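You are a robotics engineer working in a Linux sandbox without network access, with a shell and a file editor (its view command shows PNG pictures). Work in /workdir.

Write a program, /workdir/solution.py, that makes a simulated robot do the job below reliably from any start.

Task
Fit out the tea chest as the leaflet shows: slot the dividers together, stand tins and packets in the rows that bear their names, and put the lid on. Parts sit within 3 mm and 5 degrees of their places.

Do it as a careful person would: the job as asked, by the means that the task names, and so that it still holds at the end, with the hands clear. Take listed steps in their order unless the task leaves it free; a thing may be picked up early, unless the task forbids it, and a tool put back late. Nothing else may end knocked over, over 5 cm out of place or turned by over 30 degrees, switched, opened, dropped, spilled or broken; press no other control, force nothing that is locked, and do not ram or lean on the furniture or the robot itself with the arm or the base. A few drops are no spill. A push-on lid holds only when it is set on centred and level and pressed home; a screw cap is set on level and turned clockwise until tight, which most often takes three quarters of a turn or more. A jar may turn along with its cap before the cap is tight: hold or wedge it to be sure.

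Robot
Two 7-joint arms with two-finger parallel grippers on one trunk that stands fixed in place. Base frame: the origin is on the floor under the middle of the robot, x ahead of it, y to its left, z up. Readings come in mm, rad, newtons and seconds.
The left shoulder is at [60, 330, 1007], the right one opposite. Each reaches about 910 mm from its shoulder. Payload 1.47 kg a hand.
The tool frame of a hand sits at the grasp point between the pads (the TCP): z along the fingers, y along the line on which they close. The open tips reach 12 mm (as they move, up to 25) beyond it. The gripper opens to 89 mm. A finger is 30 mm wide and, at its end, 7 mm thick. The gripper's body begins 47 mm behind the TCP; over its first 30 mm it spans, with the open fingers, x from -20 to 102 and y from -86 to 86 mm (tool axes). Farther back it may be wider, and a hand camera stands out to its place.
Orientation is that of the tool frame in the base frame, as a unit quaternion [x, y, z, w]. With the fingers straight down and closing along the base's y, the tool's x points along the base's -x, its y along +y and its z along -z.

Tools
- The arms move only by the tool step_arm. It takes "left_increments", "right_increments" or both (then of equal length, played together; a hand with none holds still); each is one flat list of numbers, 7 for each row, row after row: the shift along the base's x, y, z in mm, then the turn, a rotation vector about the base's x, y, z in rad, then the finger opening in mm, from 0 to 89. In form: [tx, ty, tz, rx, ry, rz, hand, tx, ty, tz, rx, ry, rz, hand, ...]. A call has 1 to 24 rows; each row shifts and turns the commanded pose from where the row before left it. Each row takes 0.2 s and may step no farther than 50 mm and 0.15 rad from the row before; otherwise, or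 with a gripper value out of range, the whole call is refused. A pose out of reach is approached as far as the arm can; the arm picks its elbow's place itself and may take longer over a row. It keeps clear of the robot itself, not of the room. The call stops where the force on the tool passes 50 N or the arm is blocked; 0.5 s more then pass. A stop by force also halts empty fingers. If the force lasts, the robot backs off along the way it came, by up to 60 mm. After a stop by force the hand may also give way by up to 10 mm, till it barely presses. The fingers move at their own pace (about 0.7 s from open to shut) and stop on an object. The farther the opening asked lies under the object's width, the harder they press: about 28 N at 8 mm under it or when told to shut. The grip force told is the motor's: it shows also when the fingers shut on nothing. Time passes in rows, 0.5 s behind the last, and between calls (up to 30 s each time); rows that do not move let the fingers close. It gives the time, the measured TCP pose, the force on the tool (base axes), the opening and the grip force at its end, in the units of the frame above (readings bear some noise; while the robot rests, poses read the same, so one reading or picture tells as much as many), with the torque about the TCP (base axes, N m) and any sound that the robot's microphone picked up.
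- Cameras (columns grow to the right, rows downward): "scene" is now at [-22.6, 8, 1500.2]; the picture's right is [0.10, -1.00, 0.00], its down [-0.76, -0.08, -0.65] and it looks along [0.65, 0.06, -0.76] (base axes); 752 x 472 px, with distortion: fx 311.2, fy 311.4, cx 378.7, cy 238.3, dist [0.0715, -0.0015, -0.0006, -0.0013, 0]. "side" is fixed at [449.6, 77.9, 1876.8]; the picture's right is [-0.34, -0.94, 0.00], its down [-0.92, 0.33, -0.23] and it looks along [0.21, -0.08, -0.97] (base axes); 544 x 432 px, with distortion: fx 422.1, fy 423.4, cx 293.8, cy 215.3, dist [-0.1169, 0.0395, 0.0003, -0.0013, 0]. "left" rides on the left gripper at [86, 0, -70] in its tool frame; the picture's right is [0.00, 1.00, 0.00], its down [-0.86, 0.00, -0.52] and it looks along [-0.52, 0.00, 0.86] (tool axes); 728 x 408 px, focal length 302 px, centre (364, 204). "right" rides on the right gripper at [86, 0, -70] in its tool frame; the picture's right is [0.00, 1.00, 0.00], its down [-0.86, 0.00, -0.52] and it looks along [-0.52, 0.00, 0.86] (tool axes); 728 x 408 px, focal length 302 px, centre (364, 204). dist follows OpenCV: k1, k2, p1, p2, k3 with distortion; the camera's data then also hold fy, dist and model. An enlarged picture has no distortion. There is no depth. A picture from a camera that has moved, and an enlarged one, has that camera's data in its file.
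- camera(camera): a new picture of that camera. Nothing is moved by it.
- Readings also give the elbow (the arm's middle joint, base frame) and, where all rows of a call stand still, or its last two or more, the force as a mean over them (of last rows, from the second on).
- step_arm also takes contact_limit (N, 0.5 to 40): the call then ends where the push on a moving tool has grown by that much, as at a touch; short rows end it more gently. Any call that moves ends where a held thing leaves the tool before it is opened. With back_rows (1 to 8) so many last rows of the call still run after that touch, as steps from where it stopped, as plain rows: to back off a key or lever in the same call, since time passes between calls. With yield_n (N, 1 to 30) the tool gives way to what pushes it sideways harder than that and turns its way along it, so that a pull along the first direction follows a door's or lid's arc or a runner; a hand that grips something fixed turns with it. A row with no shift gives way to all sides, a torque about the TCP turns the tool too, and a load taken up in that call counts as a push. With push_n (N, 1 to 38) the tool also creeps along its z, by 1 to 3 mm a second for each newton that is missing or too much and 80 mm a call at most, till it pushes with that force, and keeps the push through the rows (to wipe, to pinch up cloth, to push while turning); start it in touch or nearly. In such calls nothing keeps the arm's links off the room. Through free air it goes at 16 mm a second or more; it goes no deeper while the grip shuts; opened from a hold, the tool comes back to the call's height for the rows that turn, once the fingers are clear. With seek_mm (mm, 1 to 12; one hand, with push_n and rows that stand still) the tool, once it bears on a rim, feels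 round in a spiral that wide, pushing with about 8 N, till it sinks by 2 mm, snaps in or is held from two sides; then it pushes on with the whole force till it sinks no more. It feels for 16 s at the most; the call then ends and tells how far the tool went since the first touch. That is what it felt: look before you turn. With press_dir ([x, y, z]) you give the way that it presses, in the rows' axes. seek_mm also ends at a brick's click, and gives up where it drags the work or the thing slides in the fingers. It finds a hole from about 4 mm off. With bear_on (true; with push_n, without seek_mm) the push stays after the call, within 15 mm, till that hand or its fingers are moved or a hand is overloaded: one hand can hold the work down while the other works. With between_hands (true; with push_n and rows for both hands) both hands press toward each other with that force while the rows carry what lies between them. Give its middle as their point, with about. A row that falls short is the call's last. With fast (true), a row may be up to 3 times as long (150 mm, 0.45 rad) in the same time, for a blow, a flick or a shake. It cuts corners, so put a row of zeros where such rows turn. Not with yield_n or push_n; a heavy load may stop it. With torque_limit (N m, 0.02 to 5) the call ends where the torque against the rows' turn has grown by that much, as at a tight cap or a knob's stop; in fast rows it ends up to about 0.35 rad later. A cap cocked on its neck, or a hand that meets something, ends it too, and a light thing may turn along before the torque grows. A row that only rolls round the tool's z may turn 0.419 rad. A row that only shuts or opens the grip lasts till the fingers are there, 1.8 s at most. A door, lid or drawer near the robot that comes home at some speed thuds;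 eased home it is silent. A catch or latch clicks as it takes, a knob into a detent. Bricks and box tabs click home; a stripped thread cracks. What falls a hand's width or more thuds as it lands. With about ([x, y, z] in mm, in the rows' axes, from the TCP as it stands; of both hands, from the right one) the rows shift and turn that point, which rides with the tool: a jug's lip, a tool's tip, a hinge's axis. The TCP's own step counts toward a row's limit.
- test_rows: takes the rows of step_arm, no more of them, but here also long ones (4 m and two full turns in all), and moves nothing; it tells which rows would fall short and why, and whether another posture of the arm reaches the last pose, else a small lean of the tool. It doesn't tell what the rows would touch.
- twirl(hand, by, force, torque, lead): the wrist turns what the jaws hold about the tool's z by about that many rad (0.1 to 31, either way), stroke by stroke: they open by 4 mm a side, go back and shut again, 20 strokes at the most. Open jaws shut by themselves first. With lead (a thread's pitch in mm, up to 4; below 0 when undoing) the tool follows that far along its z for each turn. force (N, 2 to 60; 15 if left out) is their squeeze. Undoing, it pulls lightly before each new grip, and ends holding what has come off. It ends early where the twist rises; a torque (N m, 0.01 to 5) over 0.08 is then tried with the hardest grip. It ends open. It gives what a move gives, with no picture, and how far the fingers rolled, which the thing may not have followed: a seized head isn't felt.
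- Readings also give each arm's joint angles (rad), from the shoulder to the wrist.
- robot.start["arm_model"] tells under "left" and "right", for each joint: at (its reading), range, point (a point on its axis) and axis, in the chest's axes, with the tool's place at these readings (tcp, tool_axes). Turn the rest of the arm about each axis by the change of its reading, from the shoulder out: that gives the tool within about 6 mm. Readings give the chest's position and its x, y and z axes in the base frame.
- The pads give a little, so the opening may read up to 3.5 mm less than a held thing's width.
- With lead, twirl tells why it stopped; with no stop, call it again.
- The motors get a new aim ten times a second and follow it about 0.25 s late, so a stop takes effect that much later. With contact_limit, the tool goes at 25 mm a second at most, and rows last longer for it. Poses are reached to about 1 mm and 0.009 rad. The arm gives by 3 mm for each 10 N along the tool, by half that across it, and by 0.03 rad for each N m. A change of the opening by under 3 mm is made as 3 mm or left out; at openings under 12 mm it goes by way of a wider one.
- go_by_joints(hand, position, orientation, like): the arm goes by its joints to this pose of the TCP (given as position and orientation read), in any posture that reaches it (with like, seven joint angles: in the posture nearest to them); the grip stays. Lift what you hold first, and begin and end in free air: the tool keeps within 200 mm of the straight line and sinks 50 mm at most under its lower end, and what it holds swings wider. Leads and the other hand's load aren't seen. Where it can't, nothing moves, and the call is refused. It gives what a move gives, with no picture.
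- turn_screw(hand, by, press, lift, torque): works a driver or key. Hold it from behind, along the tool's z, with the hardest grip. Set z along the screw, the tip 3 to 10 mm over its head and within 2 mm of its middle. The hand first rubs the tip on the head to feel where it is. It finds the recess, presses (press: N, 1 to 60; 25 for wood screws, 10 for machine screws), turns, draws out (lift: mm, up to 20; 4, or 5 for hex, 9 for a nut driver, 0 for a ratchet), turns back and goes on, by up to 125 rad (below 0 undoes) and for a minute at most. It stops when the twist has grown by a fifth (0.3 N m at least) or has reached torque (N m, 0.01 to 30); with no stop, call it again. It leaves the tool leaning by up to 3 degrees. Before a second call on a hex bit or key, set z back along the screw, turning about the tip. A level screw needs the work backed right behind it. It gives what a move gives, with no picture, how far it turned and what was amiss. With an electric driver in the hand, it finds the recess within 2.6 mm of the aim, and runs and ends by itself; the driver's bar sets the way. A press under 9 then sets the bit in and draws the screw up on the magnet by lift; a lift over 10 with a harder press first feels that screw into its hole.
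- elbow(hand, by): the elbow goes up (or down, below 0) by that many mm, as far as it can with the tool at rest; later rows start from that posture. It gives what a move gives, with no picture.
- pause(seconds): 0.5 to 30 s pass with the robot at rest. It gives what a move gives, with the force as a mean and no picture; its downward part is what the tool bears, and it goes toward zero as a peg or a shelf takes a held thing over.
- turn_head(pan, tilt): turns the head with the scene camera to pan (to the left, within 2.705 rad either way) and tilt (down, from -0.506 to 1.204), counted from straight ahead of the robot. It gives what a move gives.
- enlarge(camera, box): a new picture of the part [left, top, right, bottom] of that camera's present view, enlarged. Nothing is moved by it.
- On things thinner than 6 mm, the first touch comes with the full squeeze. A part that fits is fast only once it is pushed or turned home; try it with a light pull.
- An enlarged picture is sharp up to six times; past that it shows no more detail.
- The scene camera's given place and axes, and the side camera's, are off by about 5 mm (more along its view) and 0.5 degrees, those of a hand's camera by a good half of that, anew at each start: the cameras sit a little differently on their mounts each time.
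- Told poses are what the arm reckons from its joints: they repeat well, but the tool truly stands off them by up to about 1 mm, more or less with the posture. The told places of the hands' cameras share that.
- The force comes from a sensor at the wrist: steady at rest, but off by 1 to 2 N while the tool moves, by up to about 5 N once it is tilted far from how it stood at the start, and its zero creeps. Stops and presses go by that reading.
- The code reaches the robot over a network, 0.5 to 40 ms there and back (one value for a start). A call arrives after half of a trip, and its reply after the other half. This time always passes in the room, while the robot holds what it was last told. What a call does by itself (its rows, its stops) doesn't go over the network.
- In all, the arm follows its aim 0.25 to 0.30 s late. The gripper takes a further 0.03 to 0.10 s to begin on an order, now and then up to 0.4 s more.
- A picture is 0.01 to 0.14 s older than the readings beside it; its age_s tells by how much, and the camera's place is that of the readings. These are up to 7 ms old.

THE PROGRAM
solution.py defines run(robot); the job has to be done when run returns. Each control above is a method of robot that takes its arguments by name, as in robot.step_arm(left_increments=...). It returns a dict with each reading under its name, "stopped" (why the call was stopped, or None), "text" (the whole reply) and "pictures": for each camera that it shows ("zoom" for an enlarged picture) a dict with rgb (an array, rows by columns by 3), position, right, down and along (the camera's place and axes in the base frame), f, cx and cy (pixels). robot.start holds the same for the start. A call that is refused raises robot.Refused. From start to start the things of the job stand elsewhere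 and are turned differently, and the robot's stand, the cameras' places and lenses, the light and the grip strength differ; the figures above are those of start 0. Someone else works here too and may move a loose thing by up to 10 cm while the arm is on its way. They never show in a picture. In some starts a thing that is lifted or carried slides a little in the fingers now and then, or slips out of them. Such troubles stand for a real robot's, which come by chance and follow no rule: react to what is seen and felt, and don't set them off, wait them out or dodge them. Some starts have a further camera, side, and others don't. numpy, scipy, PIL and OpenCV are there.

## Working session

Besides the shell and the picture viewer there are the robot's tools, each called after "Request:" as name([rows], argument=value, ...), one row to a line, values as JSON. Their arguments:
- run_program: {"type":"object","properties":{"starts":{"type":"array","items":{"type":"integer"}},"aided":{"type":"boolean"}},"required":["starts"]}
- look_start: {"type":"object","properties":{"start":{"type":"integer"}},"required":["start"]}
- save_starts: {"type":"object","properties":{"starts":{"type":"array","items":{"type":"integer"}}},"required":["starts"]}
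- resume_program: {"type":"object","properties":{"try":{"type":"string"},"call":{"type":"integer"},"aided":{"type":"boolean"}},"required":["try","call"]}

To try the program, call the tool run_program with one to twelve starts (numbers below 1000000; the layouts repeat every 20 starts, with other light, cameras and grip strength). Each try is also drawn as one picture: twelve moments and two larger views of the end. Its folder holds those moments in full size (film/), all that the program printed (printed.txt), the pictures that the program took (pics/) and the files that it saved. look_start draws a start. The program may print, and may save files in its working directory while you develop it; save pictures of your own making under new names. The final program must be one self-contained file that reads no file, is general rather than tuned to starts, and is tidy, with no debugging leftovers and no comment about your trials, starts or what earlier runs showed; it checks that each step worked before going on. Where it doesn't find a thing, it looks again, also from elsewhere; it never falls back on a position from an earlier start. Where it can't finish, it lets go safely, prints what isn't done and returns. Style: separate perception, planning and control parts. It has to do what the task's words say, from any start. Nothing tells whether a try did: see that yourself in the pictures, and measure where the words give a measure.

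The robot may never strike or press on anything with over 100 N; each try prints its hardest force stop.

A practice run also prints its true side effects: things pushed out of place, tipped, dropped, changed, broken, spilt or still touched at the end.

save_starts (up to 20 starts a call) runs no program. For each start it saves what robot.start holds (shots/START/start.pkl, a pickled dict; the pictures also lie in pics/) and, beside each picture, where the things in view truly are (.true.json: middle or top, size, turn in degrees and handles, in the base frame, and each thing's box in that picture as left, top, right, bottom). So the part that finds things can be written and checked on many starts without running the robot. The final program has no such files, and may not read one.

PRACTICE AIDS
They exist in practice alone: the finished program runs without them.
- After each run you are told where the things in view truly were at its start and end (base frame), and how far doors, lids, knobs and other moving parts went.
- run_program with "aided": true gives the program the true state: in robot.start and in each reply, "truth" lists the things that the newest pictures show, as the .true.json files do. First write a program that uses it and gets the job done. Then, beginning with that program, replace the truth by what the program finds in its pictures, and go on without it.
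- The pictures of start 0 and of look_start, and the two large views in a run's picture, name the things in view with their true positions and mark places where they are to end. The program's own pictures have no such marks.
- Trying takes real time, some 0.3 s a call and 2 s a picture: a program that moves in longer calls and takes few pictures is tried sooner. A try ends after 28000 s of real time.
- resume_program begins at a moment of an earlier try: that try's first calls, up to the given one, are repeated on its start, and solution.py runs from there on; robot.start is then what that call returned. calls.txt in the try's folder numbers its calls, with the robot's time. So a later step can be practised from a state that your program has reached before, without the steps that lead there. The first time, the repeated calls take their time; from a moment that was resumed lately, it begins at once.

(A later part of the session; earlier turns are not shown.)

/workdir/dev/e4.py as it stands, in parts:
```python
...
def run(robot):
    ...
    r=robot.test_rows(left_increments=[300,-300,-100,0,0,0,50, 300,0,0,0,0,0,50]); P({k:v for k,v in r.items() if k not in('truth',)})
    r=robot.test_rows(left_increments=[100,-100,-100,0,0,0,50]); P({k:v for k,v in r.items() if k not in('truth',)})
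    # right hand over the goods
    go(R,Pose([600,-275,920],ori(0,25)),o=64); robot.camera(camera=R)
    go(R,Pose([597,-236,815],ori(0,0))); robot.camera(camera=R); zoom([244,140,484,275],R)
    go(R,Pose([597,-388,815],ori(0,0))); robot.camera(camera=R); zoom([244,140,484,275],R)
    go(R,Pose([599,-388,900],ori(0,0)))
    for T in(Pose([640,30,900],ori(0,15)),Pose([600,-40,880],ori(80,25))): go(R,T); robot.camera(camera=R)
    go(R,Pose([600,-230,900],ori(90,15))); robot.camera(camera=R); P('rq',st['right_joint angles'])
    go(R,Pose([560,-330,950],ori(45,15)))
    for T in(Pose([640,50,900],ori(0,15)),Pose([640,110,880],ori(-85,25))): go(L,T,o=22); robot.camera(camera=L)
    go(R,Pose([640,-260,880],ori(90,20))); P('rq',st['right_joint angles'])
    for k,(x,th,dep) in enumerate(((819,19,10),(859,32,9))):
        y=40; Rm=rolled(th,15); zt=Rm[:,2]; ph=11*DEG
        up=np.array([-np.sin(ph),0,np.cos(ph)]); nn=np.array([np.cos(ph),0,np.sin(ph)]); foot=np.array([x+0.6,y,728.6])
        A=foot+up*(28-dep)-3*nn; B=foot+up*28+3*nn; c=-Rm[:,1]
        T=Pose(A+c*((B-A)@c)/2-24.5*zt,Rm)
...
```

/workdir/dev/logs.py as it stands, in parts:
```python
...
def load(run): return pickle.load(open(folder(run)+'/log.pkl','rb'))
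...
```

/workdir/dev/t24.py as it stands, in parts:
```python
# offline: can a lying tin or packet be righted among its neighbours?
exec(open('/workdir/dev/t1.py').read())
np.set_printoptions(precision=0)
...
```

```bash
cd /workdir; ./nt 027_start138 550 563 | cut -c1-175; grep -E "track chest" runs/027_start138/notes.txt | awk '{n=$1; gsub(/[\[\]]/,"",n); if(n+0>=395 && n+0<=480) print}' | sed 's/  */ /g' | cut -c1-110; python3 - <<'E'
import sys; sys.path.insert(0,'/workdir/dev')
from logs import *
log=load('027_start138')
for i in (555,556,557,558,559): print(i,log[i][0],{k:len(v)//7 if hasattr(v,'__len__') else v for k,v in log[i][1].items()},log[i][2]['stopped'],log[i][2]['right_joint angles'],log[i][2]['text'][:200].replace('\n',' '))
E
```

```text
[550] track milk t n9 0.19 [741.8 -38.1 751.6] yaw 0.0 up [1.1 -1. ] d [-0.4 0.8 -0.3] [1. 1.1 -0. ] | [2.2 -6.9 7.4] yaw -177.0 tilt 90
[550] track milk t n9 0.24 [744.5 -44.8 746.7] yaw 0.9 up [-8.8 10.9] d [-2.6 3.9 -5.2] [-11. -8.8 0. ] | [-0.5 -0.2 12.3] yaw -177.0 tilt 90
[550] track milk t n9 0.21 [742.5 -39.7 751.9] yaw 0.6 up [-6.7 10.8] d [1.5 -9.2 0. ] [-10.8 -6.7 -0. ] | [1.5 -5.3 7.1] yaw -177.0 tilt 90
[550] track milk t n9 0.74 [743.9 -43.7 759.2] yaw -177.8 up [-2.2 87.4] Z -0.02 d [4.7 -0.7 -0. ] [1.4 2.2 0. ] | [0.1 -1.3 -0.2] yaw -177.0 tilt 90
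[550] track milk t n9 0.45 [743.5 -36. 758.1] yaw 2.2 up [2.2 -86.4] Z 0.05 d [-0.4 -0.6 -3.3] [19.7 2.3 -0. ] | [0.5 -9. 0.9] yaw -177.0 tilt 90
[550] track milk t n9 0.74 [743.9 -43.7 759.2] yaw -177.8 up [-2.2 87.4] Z -0.02 d [4.7 -0.7 -0. ] [1.4 2.2 0. ] | [0.1 -1.3 -0.2] yaw -177.0 tilt 90
[550] track milk t n9 0.45 [743.5 -36. 758.1] yaw 2.2 up [2.2 -86.4] Z 0.05 d [-0.4 -0.6 -3.3] [19.7 2.3 -0. ] | [0.5 -9. 0.9] yaw -177.0 tilt 90
[550] track milk t n9 0.19 [731.2 -52.9 780.6] yaw 178.8 up [1.2 86.7] Z 0.05 d [-0.6 -3.3 2.4] [-3. -1.2 0. ] | [12.8 7.9 -21.6] yaw -177.0 tilt 90
[550] track milk t n9 0.18 [746. -43.4 790.8] yaw -89.9 up [-68.8 -0.2] Z -0.36 d [-0.9 -1. 0.4] [-1.3 0.2 0. ] | [-2. -1.6 -31.8] yaw -177.0 tilt 90
[550] track milk t n9 0.51 [743. -35. 759.6] yaw -177.7 up [2.3 -87.6] Z 0.01 d [0.5 -0.6 -8.7] [-0.8 -0.1 -0. ] | [1. -10. -0.6] yaw -177.0 tilt 90
[550] SURVEYED missing ['milk tin'] cpu 293
[550] PLAN tea packet [752.6 -133.3 752.9] yaw 1.6 up [0. 0.] right cost 10 w 44.0 op 61 toolz [25.9 0.7 -96.6] -> place [737.3 13.2 760.9] yaw 1.2 up [-0. 0.] cpu 293
[551] r t878 n15 [322. 286.6 -190.3] -> [752.5 -132.2 810.2] F [-0.3 0. 0.5] op 61.1 
[552] track tea pa n1 0.87 [752.4 -134.2 753.2] yaw 1.7 up [-0. -0.] d [-0.2 -0.8 0.3] [0. -0. 0.1] | [0.6 1.2 -0.2] yaw -88.0 tilt 0
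[552] approach True
[553] r t879 n1 [-1.4 -2. -0.2] -> [750.8 -134.3 809.1] F [-0.4 0.3 0.2] op 61.1 
[554] r t880 n5 [0.3 0.1 -23.9] -> [751.3 -134.8 786. ] F [-0.1 0.3 -0.1] op 61.1 
[555] r t881 n1 [-0.2 0.6 -0.8] -> [751.5 -133.8 784.4] F [-0.2 0.1 0.1] op 61.1 
[556] r t882 n1 [0. 0. 0.] -> [751.4 -134.1 784.9] F [0.2 -0.1 -0.1] op 43.2 
[557] r t884 n9 [-15.1 147.3 45.7] -> [740.8 -3.4 832. ] F [0. -18.6 3.4] op 43.7 [741.9 -4.9 800.4] yaw 1.0 up [-0.1 2.6] | [0.1 -0.1 -0.4] yaw -89.0 tilt 4
[557] TROUBLE the right arm fell short
[558] DROPPED tea packet row 10 of 11 [746.9 -116.9 796.8]
[558] TROUBLE dropped on purpose
[559] r t890 n5 [-43. -13.3 111.1] -> [703.8 -130.2 909.3] F [0. 0.1 -0.3] op 58.5 
[560] SURVEY
[563] track chest n3 0.30 [670.6 44.8 727.9] yaw 1.2 up [-0. 0.] d [0. 0. 0.] [0. 0. 0.] 
[563] track chest n3 0.40 [670.6 44.8 727.9] yaw 1.2 up [-0. 0.] d [0. 0. 0.] [0. 0. 0.] 
[402] track chest n1 0.73 [669.1 39. 727.9] yaw 0.1 up [-0. 0.] d [0. 0.2 0. ] [ 0. 0. -0.] 
[409] track chest n1 0.73 [669.2 38.9 727.9] yaw 0.0 up [-0. 0.] d [ 0.1 -0.1 0. ] [ 0. -0. -0.] 
[420] track chest n3 0.57 [671.1 39. 727.6] yaw 1.2 up [-0. 0.] d [ 1.9 0.1 -0.3] [ 0. -0. 1.1] 
[447] track chest n1 0.52 [672. 38.5 728.3] yaw 1.2 up [-0. 0.] d [ 0.9 -0.5 0.4] [-0. -0. 0.] 
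[451] track chest n1 0.49 [672. 38.5 728.3] yaw 1.2 up [-0. 0.] d [0. 0. 0.4] [0. 0. 0.] 
[451] track chest n1 0.65 [670.8 44.6 727.9] yaw 1.2 up [-0. 0.] d [-1.1 6.1 -0. ] [-0. 0. -0.] 
[453] track chest n1 0.70 [670.6 44.3 728. ] yaw 1.2 up [-0. 0.] d [-0.2 -0.2 0.1] [-0. -0. -0.] 
[455] track chest n1 0.87 [671.2 45.3 728. ] yaw 1.2 up [-0. 0.] d [0.6 0.9 0.1] [0. 0. 0.] 
[457] track chest n1 0.76 [670.7 44.6 728.1] yaw 1.2 up [-0. 0.] d [-0.4 -0.6 0.3] [-0. -0. -0.] 
[459] track chest n1 0.69 [669.5 44.5 728. ] yaw 1.2 up [-0. 0.] d [-1.2 -0.1 0.1] [ 0. -0. 0.] 
[465] track chest n1 0.67 [670.6 44.4 727.9] yaw 1.1 up [-0. 0.] d [ 1.1 -0.2 0.1] [-0. -0. -0.1] 
[472] track chest n1 0.68 [670.7 44.4 727.9] yaw 1.1 up [-0. 0.] d [0.1 0.1 0.1] [-0. 0. 0.] 
[474] track chest n1 0.77 [671.2 44.5 727.7] yaw 1.2 up [-0. 0.] d [ 0.5 0. -0.2] [0. 0. 0.] 
[478] track chest n1 0.70 [670.7 43.9 727.4] yaw 1.2 up [-0. 0.] d [-0.5 -0.6 -0.4] [-0. 0. 0.] 
555 step_arm {'right_increments': 1} None [0.29, 0.908, 0.003, 1.3, -0.115, 0.689, 0.339] time_s: 881.1 left_position: [429.9, 420.3, 999.9] left_orientation: [0.996, 0.001, 0.087, 0.0] left_wrist_force: [-0.2, 0.0, -0.4] left_moment: [-0.01, -0.04, 0.0] left_opening: 64.0 left_grasp_force
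556 step_arm {'right_increments': 1} None [0.288, 0.906, 0.005, 1.302, -0.113, 0.688, 0.339] time_s: 882.1 left_position: [429.8, 420.3, 999.9] left_orientation: [0.996, 0.001, 0.087, 0.0] left_wrist_force: [-0.1, -0.1, -0.3] left_mean force: [-0.21, 0.14, -0.45] left_moment: [0.01, -0.03, 0.
557 step_arm {'right_increments': 9} None [0.506, 1.059, -0.035, 0.876, -0.154, 1.0, 0.539] time_s: 884.5 left_position: [429.6, 420.0, 1000.4] left_orientation: [0.996, 0.001, 0.087, -0.001] left_wrist_force: [-0.3, 0.0, -0.5] left_moment: [0.0, -0.07, 0.0] left_opening: 64.0 left_grasp_for
558 step_arm {'right_increments': 11} None [0.281, 0.878, 0.035, 1.319, -0.079, 0.682, 0.328] time_s: 888.0 left_position: [429.7, 420.3, 1000.2] left_orientation: [0.996, 0.001, 0.087, 0.0] left_wrist_force: [-0.4, -0.1, -0.4] left_moment: [0.0, -0.06, 0.0] left_opening: 64.0 left_grasp_force
559 step_arm {'right_increments': 5} None [0.272, 0.56, 0.044, 1.522, -0.068, 0.798, 0.321] time_s: 889.8 left_position: [429.8, 420.2, 1000.2] left_orientation: [0.996, 0.001, 0.086, 0.0] left_wrist_force: [-0.1, -0.1, -0.5] left_moment: [0.0, -0.04, 0.01] left_opening: 64.0 left_grasp_forc
```

```bash
cd /workdir; ./sm 027_start135 | grep -vE "FILLED .* 0\.[0-5]|approach F" | tail -n +6 | cut -c1-135 | awk '/-> place/{last=$0; next} {if(last) print last; last=""; print}' | head -70
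```

```text
[257] PLAN milk tin [599 -160 751] yaw -0 left cost 21 w 47 op 64 toolz [10 -0 -99] -> place [736 138 759] yaw -0
[266] DROPPED milk tin row 7 of 17 [657 -33 828 ]
[283] FOUND milk tin [676 -60 759] yaw 91 Z -0.03 | [-1 -0 -0] yaw -89 tilt 90
[283] PLAN milk tin [676 -60 759] yaw 91 Z -0.03 right cost 182 w 48 op 65 toolz [-2 -0 -100 ] -> rescue [599 -160 751] yaw -60 Z 0.00
[290] DROPPED milk tin row 9 of 27 [648 -98 832]
[307] FOUND milk tin [643 -144 751] yaw 87 Z -0.03 | [-1 -0 -0] yaw 88 tilt 90
[307] FOUND tea packet [685 -188 752] yaw 17 | [-1 0 0] yaw -73 tilt 0
[307] PLAN milk tin [769 -159 751] yaw 0 right cost 27 w 47 op 64 toolz [48 12 -86] -> place [736 139 760 ] yaw 0
[313] DROPPED milk tin row 5 of 16 [751 -70 830]
[330] FOUND milk tin [762 -159 751] yaw 0 Z -0.02 | [0 0 0] yaw 0 tilt 90
[330] PLAN milk tin [685 -312 751] yaw 0 right cost 27 w 47 op 64 toolz [48 12 -86] -> place [736 138 759] yaw 0
[346] PLAN milk tin [762 -159 751] yaw 0 Z -0.02 right cost 154 w 48 op 65 toolz [15 1 -98] -> rescue [685 -312 751] yaw -90 Z 0.00
[353] DROPPED milk tin row 9 of 20 [720 -241 826]
[370] FOUND milk tin [742 -203 751] yaw -26 Z -0.05 | [0 -0 0] yaw -28 tilt 90
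[370] FOUND cocoa tin [777 -239 753] yaw -0 | [-0 -0 0] yaw -91 tilt 0
[370] PLAN milk tin [742 -203 751] yaw -26 Z -0.05 right cost 156 w 48 op 65 toolz [0 4 -99] -> rescue [685 -312 751] yaw -90 Z 0.00
[380] put_down None
[383] FILLED milk tin misfit 150.53
[383] PLAN milk tin [643 -144 751] yaw 87 Z -0.03 right cost 164 w 48 op 65 toolz [-3 0 -100 ] -> rescue [599 -160 751] yaw -60 Z 0.00
[394] put_down None
[397] FILLED milk tin misfit 99.1
[397] PLAN milk tin [596 -158 750] yaw -59 Z -0.01 right cost 45 w 47 op 53 toolz [67 25 -69] -> rescue [599 -160 751] yaw 20
[408] put_down None
[411] FILLED milk tin misfit 99.26
[413] PLAN milk tin [598 -159 751] yaw 31 right cost 14 w 47 op 64 toolz [26 16 -95] -> place [670 138 760 ] yaw 0
[420] DROPPED milk tin row 9 of 18 [639 24 833]
[449] FOUND milk tin [596 7 760] yaw -90 Z 0.00 | [2 -0 -0] yaw -90 tilt 90
[449] PLAN milk tin [596 7 760] yaw -90 Z 0.00 right cost 182 w 48 op 65 toolz [-0 -0 -100 ] -> rescue [599 -160 751] yaw -60 Z 0.00
[456] DROPPED milk tin row 4 of 13 [598 -63 832]
[473] FOUND milk tin [598 13 769 ] yaw -84 Z 0.69 | [0 -0 0 ] yaw 47 tilt 46
[473] PLAN milk tin [598 13 769 ] yaw -84 Z 0.69 right cost 16 w 47 op 53 toolz [32 8 -94] -> rescue [599 -160 751] yaw -80
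[480] DROPPED milk tin row 7 of 13 [608 -135 834]
[497] FOUND milk tin [605 -52 759] yaw 176 Z -0.01 | [-0 -1 0] yaw -3 tilt 90
[497] PLAN milk tin [605 -52 759] yaw 176 Z -0.01 right cost 175 w 48 op 65 toolz [-0 -1 -100 ] -> rescue [599 -160 751] yaw -60 Z -0.0
[504] TROUBLE the milk tin slipped out of the fingers
[533] SURVEYED missing ['milk tin']
[647] PLAN sugar packet [769 -387 752] yaw -0 right cost 0 w 44 op 61 toolz [10 -0 -99] -> place [601 -59 761] yaw -0
[653] TROUBLE the sugar packet slipped out of the fingers
[670] FOUND sugar packet [730 -313 752] yaw 4 | [-1 -0 0] yaw -86 tilt 0
[682] SURVEYED missing ['milk tin']
[682] PLAN sugar packet [730 -313 752] yaw 4 right cost 0 w 44 op 61 toolz [10 0 -99] -> place [602 -59 761 ] yaw -0
[690] TROUBLE the right arm fell short
[691] TROUBLE the right arm fell short
[701] put_down None
[718] FOUND milk tin [660 -313 753 ] yaw -86 Z 0.01 | [1 -0 -1 ] yaw -86 tilt 90
[718] FOUND sugar packet [715 -318 752] yaw 4 | [-0 -0 0] yaw -86 tilt 0
[730] SURVEYED missing ['milk tin']
[730] PLAN sugar packet [715 -318 752] yaw 4 right cost 0 w 44 op 61 toolz [10 0 -99] -> place [594 -60 760] yaw -1
[739] TROUBLE the right arm fell short
[740] TROUBLE the right arm fell short
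[750] put_down None
[767] FOUND milk tin [645 -314 752] yaw -86 Z 0.00 | [1 -0 -0] yaw -86 tilt 90
[767] FOUND sugar packet [699 -323 752] yaw 3 | [-0 -0 0] yaw -86 tilt 0
[779] SURVEYED missing ['milk tin']
[779] PLAN sugar packet [699 -323 752] yaw 3 right cost 0 w 44 op 61 toolz [10 0 -99] -> place [588 -61 760] yaw -3
[785] TROUBLE the sugar packet slipped out of the fingers
[802] FOUND sugar packet [701 -327 752] yaw -7 | [-1 -0 0] yaw -98 tilt 0
[814] SURVEYED missing ['milk tin']
[814] PLAN sugar packet [701 -327 752] yaw -7 right cost 0 w 44 op 61 toolz [10 -1 -99] -> place [588 -60 760] yaw -3
[823] TROUBLE the right arm fell short
[824] TROUBLE the right arm fell short
[828] put_down None
[845] FOUND milk tin [633 -311 752] yaw -89 Z 0.01 | [0 -1 -1] yaw -89 tilt 90
[845] FOUND sugar packet [681 -330 752] yaw -6 | [-0 -0 0] yaw -96 tilt 0
[857] SURVEYED missing ['milk tin']
[857] PLAN sugar packet [681 -330 752] yaw -6 right cost 0 w 44 op 61 toolz [10 -1 -99] -> place [581 -61 760] yaw -4
[866] TROUBLE the right arm fell short
[867] TROUBLE the right arm fell short
[877] put_down None
```

```bash
cd /workdir; ls; wc -l src/*; cat mk; cat mkd; cat dev/e6.py
```

```text
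dev
ev
mk
mkd
nt
pics
rs
runs
shots
sm
solution.py
src
src_bak1
src_bak2
start0
tr
v
    12 src/00_head.py
    84 src/10_geometry.py
   246 src/20_shapes.py
   355 src/30_vision.py
   456 src/40_world.py
   383 src/50_planning.py
   195 src/60_control.py
   151 src/65_lookout.py
   253 src/70_skills.py
   164 src/80_job.py
  2299 total
#!/bin/bash
cd /workdir; if [ "$1" = final ]; then cat src/*.py > solution.py; else cat src/*.py dev/shim.py > solution.py; fi; python3 -c "import solution" && wc -l solution.py
#!/bin/bash
# mkd goods divider lid latest_row : build with induced drops
cd /workdir; ./mk; sed "s/PG/$1/; s/PD/$2/; s/PL/$3/; s/LATE/$4/" dev/e6.py >> solution.py; python3 -c "import solution"

# ---- experiment: let things go in mid carry ----
_CHANCE = dict(goods=PG, divider=PD, lid=PL); _rnd = []; _drops = {}
_travel = Hands.travel
def _dropping_travel(self, arm, end):
    if not _rnd: _rnd.append(np.random.default_rng(int(abs(self.rig.mounts['scene'].value[0]) * 1e4)))
    rnd = _rnd[0]; t = arm.load
    kind = t and ('goods' if t.shape in GOODS else 'divider' if t.shape in DIVIDERS else 'lid')
    if t and _drops.get(kind, 0) < dict(goods=7, divider=3, lid=2)[kind] and length(end.p - arm.pose.p) > 120 and rnd.random() < _CHANCE[kind]:
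        _drops[kind] = _drops.get(kind, 0) + 1
        send = arm.send
        def cut(steps, touch=None):
            del arm.send
            k = min(int(rnd.uniform(4, max(5, min(len(steps), LATE)))), len(steps) - 1, 21)
            rows = [float(v) for i, s in enumerate(steps[:k + 2]) for v in (*s, arm.aim if i < k else arm.width + 14)]
            self.rig.call('step_arm', **{arm.side + '_increments': rows}); arm.aim = arm.width + 14.
            arm.forget_load(); _P('DROPPED', t.shape.name, 'row', k, 'of', len(steps), arm.pose.p)
            raise Trouble('dropped on purpose')
        arm.send = cut
    _travel(self, arm, end)
Hands.travel = _dropping_travel
```

```bash
cd /workdir; cat src/40_world.py
```

```text
# ======================================================================================
# Perception II: finding the parts and keeping track of them
# ======================================================================================

SEEN = 0.5                      # the least score at which a thing counts as seen


def rest_height(shape, attitude):
    return -(shape.corners @ attitude[2]).min()


@functools.lru_cache(maxsize=None)
def attitudes(shape, any_way_up):
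    """The turns in which a tin or packet is looked for."""
    spins = [turn(spin * DEG * Z) for spin in range(0, 1 if shape.is_round else 90, 18)]
    tilts = np.linspace(0, np.pi, 9) if any_way_up else [0]
    return [turn(yaw * Z) @ turn(tilt * X) @ spin for tilt in tilts for spin in spins
            for yaw in np.linspace(0, 2 * np.pi, 1 + int(17 * np.sin(tilt)), endpoint=False)]


def flips(shape):
    """The turns that stand a part on another face and leave its outline much the same."""
    is_packet = shape in GOODS and not shape.is_round
    quarters = [side * np.pi / 2 * axis for side in (-1, 1) for axis in (X, Y) if is_packet]
    return [Pose(R=turn(vector)) for vector in (np.pi * X, *quarters)]


def new_lines(view, z, known):
    """The long straight edges of a picture that no known thing explains, were they all at one height."""
    edges = view.project(np.concatenate([
        t.pose(t.shape.points[facing(t.shape, t.pose.local(view.pose.p))]) for t in known]))
    for (a, b), ends in zip(view.lines, view.on_plane(view.lines, z)):
        size, (du, dv) = length(ends[1] - ends[0]), unit(b - a)
        if size > 38:
            along, across = ((edges - (a + b) / 2) @ [[du, -dv], [dv, du]]).T
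            if ((abs(along) < length(b - a) / 2) & (abs(across) < 1.3)).sum() < size / 8:
                yield ends


def lines_in_space(views, table, known, count=90):
    """The new straight edges over the table that the views agree on best."""
    depths = [view.depth_map([thing.solid for thing in known]) for view in views]
    heights = table + np.array([ends for ends in itertools.product(range(-12, 100, 3), repeat=2) if np.ptp(ends) < 42])
    shares, found = np.linspace(0.05, 0.95, 7)[:, None], []
    for view in views:
        for line in new_lines(view, table + 20, known):
            ends = view.on_plane(view.project(line), heights[:, :, None])
            along = ends[:, 1:] - ends[:, :1]
            points = ends[:, :1] + shares * along
            matched, shown = sum(
                other.edge_match(depth, other.pose.local(points), along @ other.pose.R, True, 1.5)
                for other, depth in zip(views, depths))
            score = matched / (shown + 10) * (abs(unit(along)[:, 0, 2]) < 0.45)
            best = score.argmax()
            if heights[best].mean() > table + 1:
                found.append((score[best], ends[best]))
    return [ends for _, ends in sorted(found, key=lambda pair: -pair[0])[:count]]


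def poses_along(shape, lines, rolls, floors):
    """Poses, rolled by so many degrees, that lay an edge of the shape along one of the lines."""
    found, box = [], np.minimum(shape.corners, shape.half)
    for (a, b), k in itertools.product(lines, (0, 1)):
        along, play = unit(b - a), shape.half[k] - length(b - a) / 2
        if play < -4:
            continue
        slides = np.outer(np.linspace(-play, play, int(abs(play) / 3) + 2), along)
        frame = axes_from(np.cross(along, np.cross(Z, along)), along) @ turn(-k * np.pi / 2 * Z)
        for R in turn(np.outer(rolls, along) * DEG) @ frame:
            for offset in box[box[:, k] > 0] * (np.arange(3) != k):
                p = (a + b) / 2 - R @ offset + slides
                lowest = p[:, 2] - rest_height(shape, R)
                found += [(q, R) for q in p[(lowest > floors[0] - 3) & (lowest < floors[-1] + 3)]]
    return found


def colour_spots(views, shape, floors, known):
    """Likely middles of a tin or packet: where the views show its colour, and no known one explains it."""
    votes, points = [], []
    for view in views:
        width, height = view.size
        taken = np.isfinite(view.depth_map([t.solid for t in known if t.shape in GOODS]))
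        free = np.float32(view.mask(shape.colour) & ~taken[:height, :width])
        step = max(2, int(6 * view.f / length(view.on_plane(view.size / 2, floors[0]) - view.pose.p)))
        dense = cv2.blur(free, (6 * step, 6 * step))
        pixels = np.argwhere(dense[::step, ::step] > 0.35)[:, ::-1] * step + 0.5
        points += [view.on_plane(pixels, floor + shape.half[2]) for floor in floors]
        votes.append(dense)
    points = np.concatenate(points)
    share, count = np.zeros((2, len(points)))
    for view, dense in zip(views, votes):
        pixels, eye = view.project(points), view.pose.p
        shown = view.inside(pixels) & (ray_entry(eye, points - eye, view.robot_solids) > 1)
        share[shown] += dense[tuple(pixels[shown].astype(int).T[::-1])]
        count += shown
    return points, share / (count + 0.3)


def best_apart(p, scores, count, apart, R=None):
    """The indices of the best places, no two of them nearer than a distance unless turned otherwise."""
    chosen, left = [], np.argsort(-scores)
    while len(left) and len(chosen) < count:
        chosen.append(left[0])
        differs = np.linalg.norm(p[left] - p[left[0]], axis=1) > apart
        left = left[differs if R is None else differs | (R[left, :, 2] @ R[left[0], :, 2] < 0.7)]
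    return chosen


def find_chest(view):
    """The chest, from the four colour strips in a line on its front wall; or None."""
    strips = []
    for colour in (shape.colour for shape in GOODS):
        count, labels = cv2.connectedComponents(np.uint8(view.mask(colour)))
        for label in range(1, count):
            pixels = np.argwhere(labels == label)[:, ::-1] + 0.5
            if len(pixels) >= 12:
                thin, wide = np.sqrt(np.linalg.eigvalsh(np.cov(pixels.T)) + 0.05)
                if wide > 3 * thin and wide > 3:
                    strips.append((colour, pixels.mean(0), wide * np.sqrt(12)))
    best, best_score = None, SEEN
    for (colour, a, size), (other, b, _) in itertools.permutations(strips, 2):
        if colour == other or not 0.9 < length(b - a) / size < 1.7:
            continue
        for apart in (2, 3):
            for _, c, _ in strips:
                if length(a + apart * (b - a) - c) < 0.2 * size:
                    chest, score = chest_at_strips(view, a, c, apart)
                    if score > best_score:
                        best, best_score = chest, score
    return best


def chest_at_strips(view, first, later, apart):
    """The best chest for two strips that lie so many rows apart, and its score."""
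    eye = view.pose.p
    a, b = view.on_plane(np.array([first, later]), eye[2] - 1) - eye
    a, b = eye + np.array([a, b]) * apart * CELL / length(b - a)
    R = turn((heading(a - b) - np.pi / 2) * Z)
    scorer, results = Scorer([view], CHEST, []), []
    for row in ROWS[:len(ROWS) - apart]:
        chest = Thing(CHEST, Pose(a - R @ (STRIP[0], row, RIM), R))
        guess = Guess(chest, (2, 2, 12), (0, 0, 1), axes_from(a - eye, X))
        guess.sigma[3:] = 0.5 * DEG
        search(scorer, guess, draws=300)
        results.append((chest, scorer.of(chest.pose)))
    chest, score = max(results, key=lambda result: result[1])
    return Thing(CHEST, level_pose(chest.pose.p, heading(chest.pose.x))), score


def word_turn(view, thing):
    """By how much to turn a tin's or packet's frame so that the word on top runs along -y.

    Gives None where the word can't be read.
    """
    top = thing.pose @ Pose(thing.shape.half[2] * Z)
    ticks = np.linspace(18, -18, 73)
    x, y = np.meshgrid(ticks, ticks, indexing="ij")
    pixels = view.project(top(np.stack([x, y, 0 * x], -1)))
    if not view.inside(pixels).all() or angle(top.z, view.pose.p - top.p) > 60 * DEG:
        return None
    face = view.sample(view.image, pixels)
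    ink = np.linalg.norm(face - cv2.medianBlur(np.uint8(face), 25), axis=2) * (np.hypot(x, y) < 17.5)
    word = np.zeros((60, 260), np.uint8)
    cv2.putText(word, thing.shape.name.split()[0].upper(), (8, 50), cv2.FONT_HERSHEY_SIMPLEX, 1.8, 255, 8)
    left, upper, width, height = cv2.boundingRect(word)
    word = word[upper:upper + height, left:left + width]
    inked = np.argwhere(ink > 0.5 * np.percentile(ink, 97)) - 36.0
    spread, directions = np.linalg.eigh(inked.T @ inked / len(inked))
    size = np.clip(np.rint(np.sqrt(spread[::-1]) * (3.5, 3.3)), 4, 72).astype(int)
    word = np.float32(cv2.resize(word, tuple(size), interpolation=cv2.INTER_AREA))

    def upright(degrees):
        return cv2.warpAffine(np.float32(ink), cv2.getRotationMatrix2D((36, 36), degrees, 1), (73, 73))

    # Level, a line of capitals has its sharpest top and bottom.
    slants = np.degrees(np.arctan2(*directions[:, 1])) + np.arange(-8, 8.1, 0.5)
    slant = max(slants, key=lambda degrees: (np.diff(upright(degrees).sum(1)) ** 2).sum())
    matches = {degrees: cv2.matchTemplate(upright(degrees), word, cv2.TM_CCOEFF_NORMED).max()
               for degrees in (slant, slant + 180)}
    degrees = max(matches, key=matches.get)
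    if matches[degrees] < 0.4:
        return None
    return -DEG * (degrees if thing.shape.is_round else 90 * round(degrees / 90))


class World:
    """What is known of the chest and the parts round it."""

    def __init__(self, chest):
        self.chest, self.things, self.rows = chest, [chest], None
        self.table = chest.pose.p[2]
        self.homes = []                 # the things as they stood at first
        self.misses = []                # tool poses at which a grasp has failed

    def besides(self, thing):
        return [other for other in self.things if other is not thing]

    def of_kind(self, shape):
        return [thing for thing in self.things if thing.shape is shape]

    def missing(self):
        return [shape for shape, count in KIT.items() for _ in range(count - len(self.of_kind(shape)))]

    def in_chest(self, thing):
        return bool((abs(self.chest.pose.local(thing.pose.p)[:2]) < OUTER).all()) and not thing.held

    def astray(self, thing):
        """Whether a thing is anywhere but upright on the table."""
        return self.in_chest(thing) or not self.level(thing)

    def uncovered(self):
        return any(not self.astray(lid) for lid in self.of_kind(LID))

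    def forget(self, thing):
        self.things = self.besides(thing)

    def score(self, views, thing):
        return Scorer(views, thing.shape, self.besides(thing)).of(thing.pose)

    def shows(self, views, thing):
        """The share of a thing's edge points that these views can show, summed over them."""
        scorer = Scorer(views, thing.shape, self.besides(thing))
        return scorer.sums(thing.pose.p[None], thing.pose.R[None], 1.0)[1, 0] / min(300, len(thing.shape.points))

    def sight_chest(self, view, calibrated=True):
        """Where one view alone sees the chest, or None."""
        seen, others = Thing(CHEST, self.chest.pose), self.besides(self.chest)
        scorer, found = Scorer([view], CHEST, others), {}

        def try_out(guess, draws):
            search(scorer, guess, draws=draws)
            fit([view], [guess], others + [seen])
            found[seen.pose] = scorer.of(seen.pose)

        for spread in (2.5,) if calibrated else (20, 10):
            try_out(Guess(seen, (spread, spread, min(spread, 10)), (0, 0, spread / 9)), int(300 * spread))
        first = max(found, key=found.get)
        sight = first.p - view.pose.p
        # The chest's many parallel edges match in part at slightly wrong distances as well.
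        for share in () if calibrated else np.linspace(-0.03, 0.03, 8):
            seen.pose = first + share * sight
            try_out(Guess(seen, (1.5, 1.5, length(sight) / 300), 0.6, axes_from(sight, X)), 500)
        return max(found, key=found.get) if max(found.values()) >= SEEN else None

    def register(self, view, seen):
        """Move a view's camera so that the chest, which it sees at some pose, is where it belongs."""
        view.move_to(self.chest.pose @ seen.inverse() @ view.pose)

    def calibrate(self, views):
        """Place the chest on the table and correct the cameras' mounts. Gives the views used."""
        self.chest.pose.p[2] = self.table
        seen = {view: self.sight_chest(view, calibrated=False) for view in views}
        used = [view for view in views if seen[view]]
        if not used:
            return []
        weights = [length(seen[view].p - view.pose.p) ** -2 for view in used]
        p, x = np.average([(seen[view].p, seen[view].x) for view in used], 0, weights)
        self.chest.pose = level_pose((*p[:2], self.table), heading(x))
        mounts = {view.mount: [other for other in used if other.mount is view.mount] for view in used}
        for mount, own in mounts.items():
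            for view in own:
                self.register(view, seen[view])
            shared = np.mean([view.slack.value for view in own], 0)
            mount.set(mount.value + shared)
            for view in own:
                view.slack.value, view.slack.sigma = view.slack.value - shared, Slack(0.35, 0.04).sigma
        fit(used, [Guess(self.chest, (20, 20, 0.05), (0, 0, 3))], [self.chest], list(mounts),
            (1.5, 1.5, 1.2, 1, 0.8, 0.6, 0.6))
        for mount, own in mounts.items():
            self.balance(mount, own)
        return [view for view in used if self.score([view], self.chest) >= SEEN]

    def balance(self, mount, views):
        """Undo a camera's colour cast, by the board round the chest."""
        outline = rectangle(*np.add(OUTER, 14))
        ring = np.concatenate([np.linspace(a, b, 30) for a, b in zip(outline, np.roll(outline, 1, 0))])
        points, seen = self.chest.pose(np.column_stack([ring, np.zeros(len(ring))])), []
        for view in views:
            pixels, eye = view.project(points), view.pose.p
            clear = ray_entry(eye, points - eye, [self.chest.solid] + view.robot_solids) > 1
            seen += list(view.sample(view.image, pixels[None])[0, clear & view.inside(pixels)] + 1)
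        if len(seen) > 20:
            tint = np.median([colour / colour[1] for colour in seen], 0)
            mount.gains = np.float32(np.clip(BOARD_TINT / tint, 0.75, 1.3))

    def align(self, views):
        """Shift each of these views a little, so that it agrees with the known things."""
        for view in views:
            view.slack = Slack(1.5, 0.2)
        fit(views, [Guess(thing, 0.01, 0.01) for thing in self.things if thing.shape is not HOLDER],
            self.things, windows=(3, 2.5, 2, 1.5, 1, 0.7))
        for view in views:
            view.fix()

    def read_rows(self, view):
        """Which goods each row is marked for."""
        along = np.linspace(-0.8, 0.8, 9) * STRIP[1]
        pixels = view.project(self.chest.pose([[(STRIP[0], y + d, RIM) for d in along] for y in ROWS]))
        share = {shape: view.sample(np.float32(view.mask(shape.colour)), pixels).mean(1) for shape in GOODS}
        self.rows = max(itertools.permutations(GOODS),
                        key=lambda order: sum(share[shape][i] for i, shape in enumerate(order)))

    def level(self, thing):
        """Set a thing that nearly stands on the table or in the chest exactly so. Tells if it does."""
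        pose, floor = thing.pose, self.table
        if thing.shape in KIT and self.in_chest(thing):
            floor = self.chest.pose.p[2] + (LEDGE if thing.shape is LID else FLOOR)
        z = floor + rest_height(thing.shape, np.eye(3))
        if abs(pose.p[2] - z) > 2.5 or (1 - pose.z[2] ** 2) * thing.shape.radius ** 2 > 4 or pose.z[2] < 0:
            return False
        thing.pose = level_pose((*pose.p[:2], z), heading(pose.x))
        return True

    def resting_guess(self, thing, shift, turning):
        """A guess for a thing that is not held: level things only slide and turn."""
        if thing.shape in DIVIDERS and self.in_chest(thing) and thing.pose.z[2] > 0.98:
            return Guess(thing, (0.4, 0.6, shift), (2, turning, 0.3), thing.pose.R)
        if not self.level(thing):
            return self.free_guess(thing, shift, turning)
        if thing.shape is LID and self.in_chest(thing):
            return Guess(thing, shift, 0.7)
        return Guess(thing, (shift, shift, 0.3), (0, 0, 0 if thing.shape.is_round else turning))

    @staticmethod
    def free_guess(thing, shift, turning):
        own = (10 if thing.shape in DIVIDERS else turning, turning, 0 if thing.shape.is_round else turning)
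        return Guess(thing, shift, own, thing.pose.R)

    def chest_guess(self, shift, turning, without=None):
        contents = [t for t in self.besides(without) if t.shape in KIT and self.in_chest(t)]
        guess = Guess(self.chest, (shift, shift, 0.5), (0, 0, turning), riders=contents)
        guess.prior = guess.prior + (self.table - guess.prior.p[2]) * Z
        guess.value[2] = self.chest.pose.p[2] - self.table
        return guess

    def track(self, views, guess, anchored=False, least=SEEN):
        """Find a thing near its known pose; where it is not seen the pose stays as it was.

        Anchored, the chest is fitted along with it, so the two agree closely.
        """
        thing = guess.thing
        scorer = Scorer(views, thing.shape, self.besides(thing))
        guesses = [guess, self.chest_guess(1, 0.2, thing)] if anchored else [guess]
        unknowns = guesses + [view.slack for view in views]
        things = self.things + [thing] * (thing not in self.things)
        before = [unknown.value for unknown in unknowns]
        best, best_score = before, 0.0
        for searching in (False, True):
            if searching:
                search(scorer, guess, draws=600 if thing.shape in GOODS else 1500)
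            fit(views, guesses, things)
            if thing.shape in DIVIDERS and slide_along(scorer, guess):
                fit(views, guesses, things)
            score = scorer.of(thing.pose)
            if score > best_score + 0.02:
                best, best_score = [unknown.value for unknown in unknowns], score
            for unknown, value in zip(unknowns, before):
                unknown.set(value)
        for unknown, value in zip(unknowns, best if best_score >= least else before):
            unknown.set(value)
        return best_score

    def move_chest(self, pose):
        """Take the chest, with what stands in it, to be at another pose."""
        self.chest_guess(0, 0).set(np.r_[(pose.p - self.chest.pose.p)[:2], 0, 0, 0, self.chest.pose.turn_to(pose)[2]])

    def track_chest(self, views):
        """Follow the chest, and with it what stands in it. Tells whether it was seen."""
        return any(self.track(views, self.chest_guess(shift, shift / 3)) >= SEEN for shift in (1.5, 7))

    def confirm(self, views, thing):
        """Check a thing against new views, and forget it if it has moved much or is gone."""
        known = thing.pose
        if self.shows(views, thing) < 0.2:
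            return
        score = self.track(views, self.resting_guess(thing, 2, 1))
        moved = length(thing.pose.p - known.p)
        if score < SEEN or moved > 5:
            self.forget(thing)
        elif not self.level(thing) or (moved < 1.6 and length(known.turn_to(thing.pose)) < 2 * DEG):
            thing.pose = known

    def overlaps(self, thing):
        """Whether a thing would take up the room of a known one."""
        return any((a.distance(b.pose(b.shape.core)) < -0.5).mean() > 0.06
                   for other in self.besides(thing) if other.shape is not HOLDER
                   for a, b in ((other, thing), (thing, other)))

    def rests(self, thing):
        """Whether a thing touches the table or a known thing, rather than hanging in the air."""
        points = thing.pose(thing.shape.points)
        gaps = [other.distance(points).min() for other in self.besides(thing)]
        return min(points[:, 2].min() - self.table, *gaps) < 3.5

    def candidates(self, scorer, any_way_up):
        """Likely poses of a missing shape anywhere in a scorer's views."""
        views, shape = scorer.views, scorer.shape
        wanted = self.missing().count(shape)
        floors = self.table + np.arange(0, 57 if any_way_up else 1, 8)

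        def best_of(found, count):
            if not found:
                return []
            p, R = map(np.array, zip(*found))
            best = [Pose(p[i], R[i]) for i in best_apart(p, scorer(p, R, 4.5, 120), 10 * count, 14, R)]
            return [pose for pose in best if shape in GOODS or not self.overlaps(Thing(shape, pose + 2 * Z))][:count]

        if shape not in GOODS and any_way_up:
            rolls = range(-18, 19, 3) if shape is LID else range(0, 360, 15)
            lines = lines_in_space(views, self.table, self.things)
            return best_of(poses_along(shape, lines, rolls, floors), 2 * wanted + 3)
        if shape not in GOODS:
            top = self.table + rest_height(shape, np.eye(3)) + shape.half[2]
            lines = [line for view in views for line in new_lines(view, top, self.things)]
            return best_of(poses_along(shape, lines, [0], floors), 2 * wanted + 5)
        points, votes = colour_spots(views, shape, floors, self.things)
        poses = []
        for i in best_apart(points, votes, 2 * wanted + 1, 30):
            near = np.linalg.norm(points - points[i], axis=1) < 22
            spots = points[near][best_apart(points[near], votes[near], 40, 6 if any_way_up else 3)]
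            poses += best_of(list(itertools.product(spots, attitudes(shape, any_way_up))), 1 + any_way_up)
        return poses

    def rate(self, scorer, pose, any_way_up):
        """Fit a new thing near a pose. Gives its score and the thing."""
        views, shape = scorer.views, scorer.shape
        thing = Thing(shape, pose)
        guess = (self.free_guess if any_way_up else self.resting_guess)(
            thing, 4, 8 if shape in GOODS else 3 if any_way_up else 0.8)
        self.track(views, guess, least=0)
        in_view = np.any([view.inside(view.project(thing.pose(shape.points))) for view in views], 0).mean()
        return scorer.of(thing.pose) * (in_view > 0.7), thing

    def find(self, views, shape, any_way_up):
        """Add the missing things of a kind: those that stand upright on the table, or all."""
        if shape not in self.missing():
            return
        scorer = NewScorer(views, shape, self.things)
        rated = [self.rate(scorer, pose, free) for free in {False, any_way_up} for pose in self.candidates(scorer, free)]
        if any_way_up and rated and shape is not LID:
            p, scores = np.array([t.pose.p for _, t in rated]), np.array([score for score, _ in rated])
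            for i in best_apart(p, scores, self.missing().count(shape) + 1, 30):
                rated += [self.rate(scorer, rated[i][1].pose @ flip, True)
                          for flip in flips(shape) if scores[i] > 0.35]
        for score, thing in sorted(rated, key=lambda pair: -pair[0]):
            if score > SEEN and shape in self.missing() and self.rests(thing) and not self.overlaps(thing):
                self.level(thing)
                self.things.append(thing)

    def note_layout(self):
        """Remember where the parts stand at first, and add the blocks that hold the dividers."""
        self.homes = [Thing(t.shape, t.pose) for t in self.things if t.shape in KIT and not self.astray(t)]
        for home in [t for t in self.homes if t.shape in DIVIDERS]:
            x = home.shape.half[0] - 27
            self.things += [Thing(HOLDER, home.pose @ Pose((side * x, 0, -9))) for side in (-1, 1)]
```

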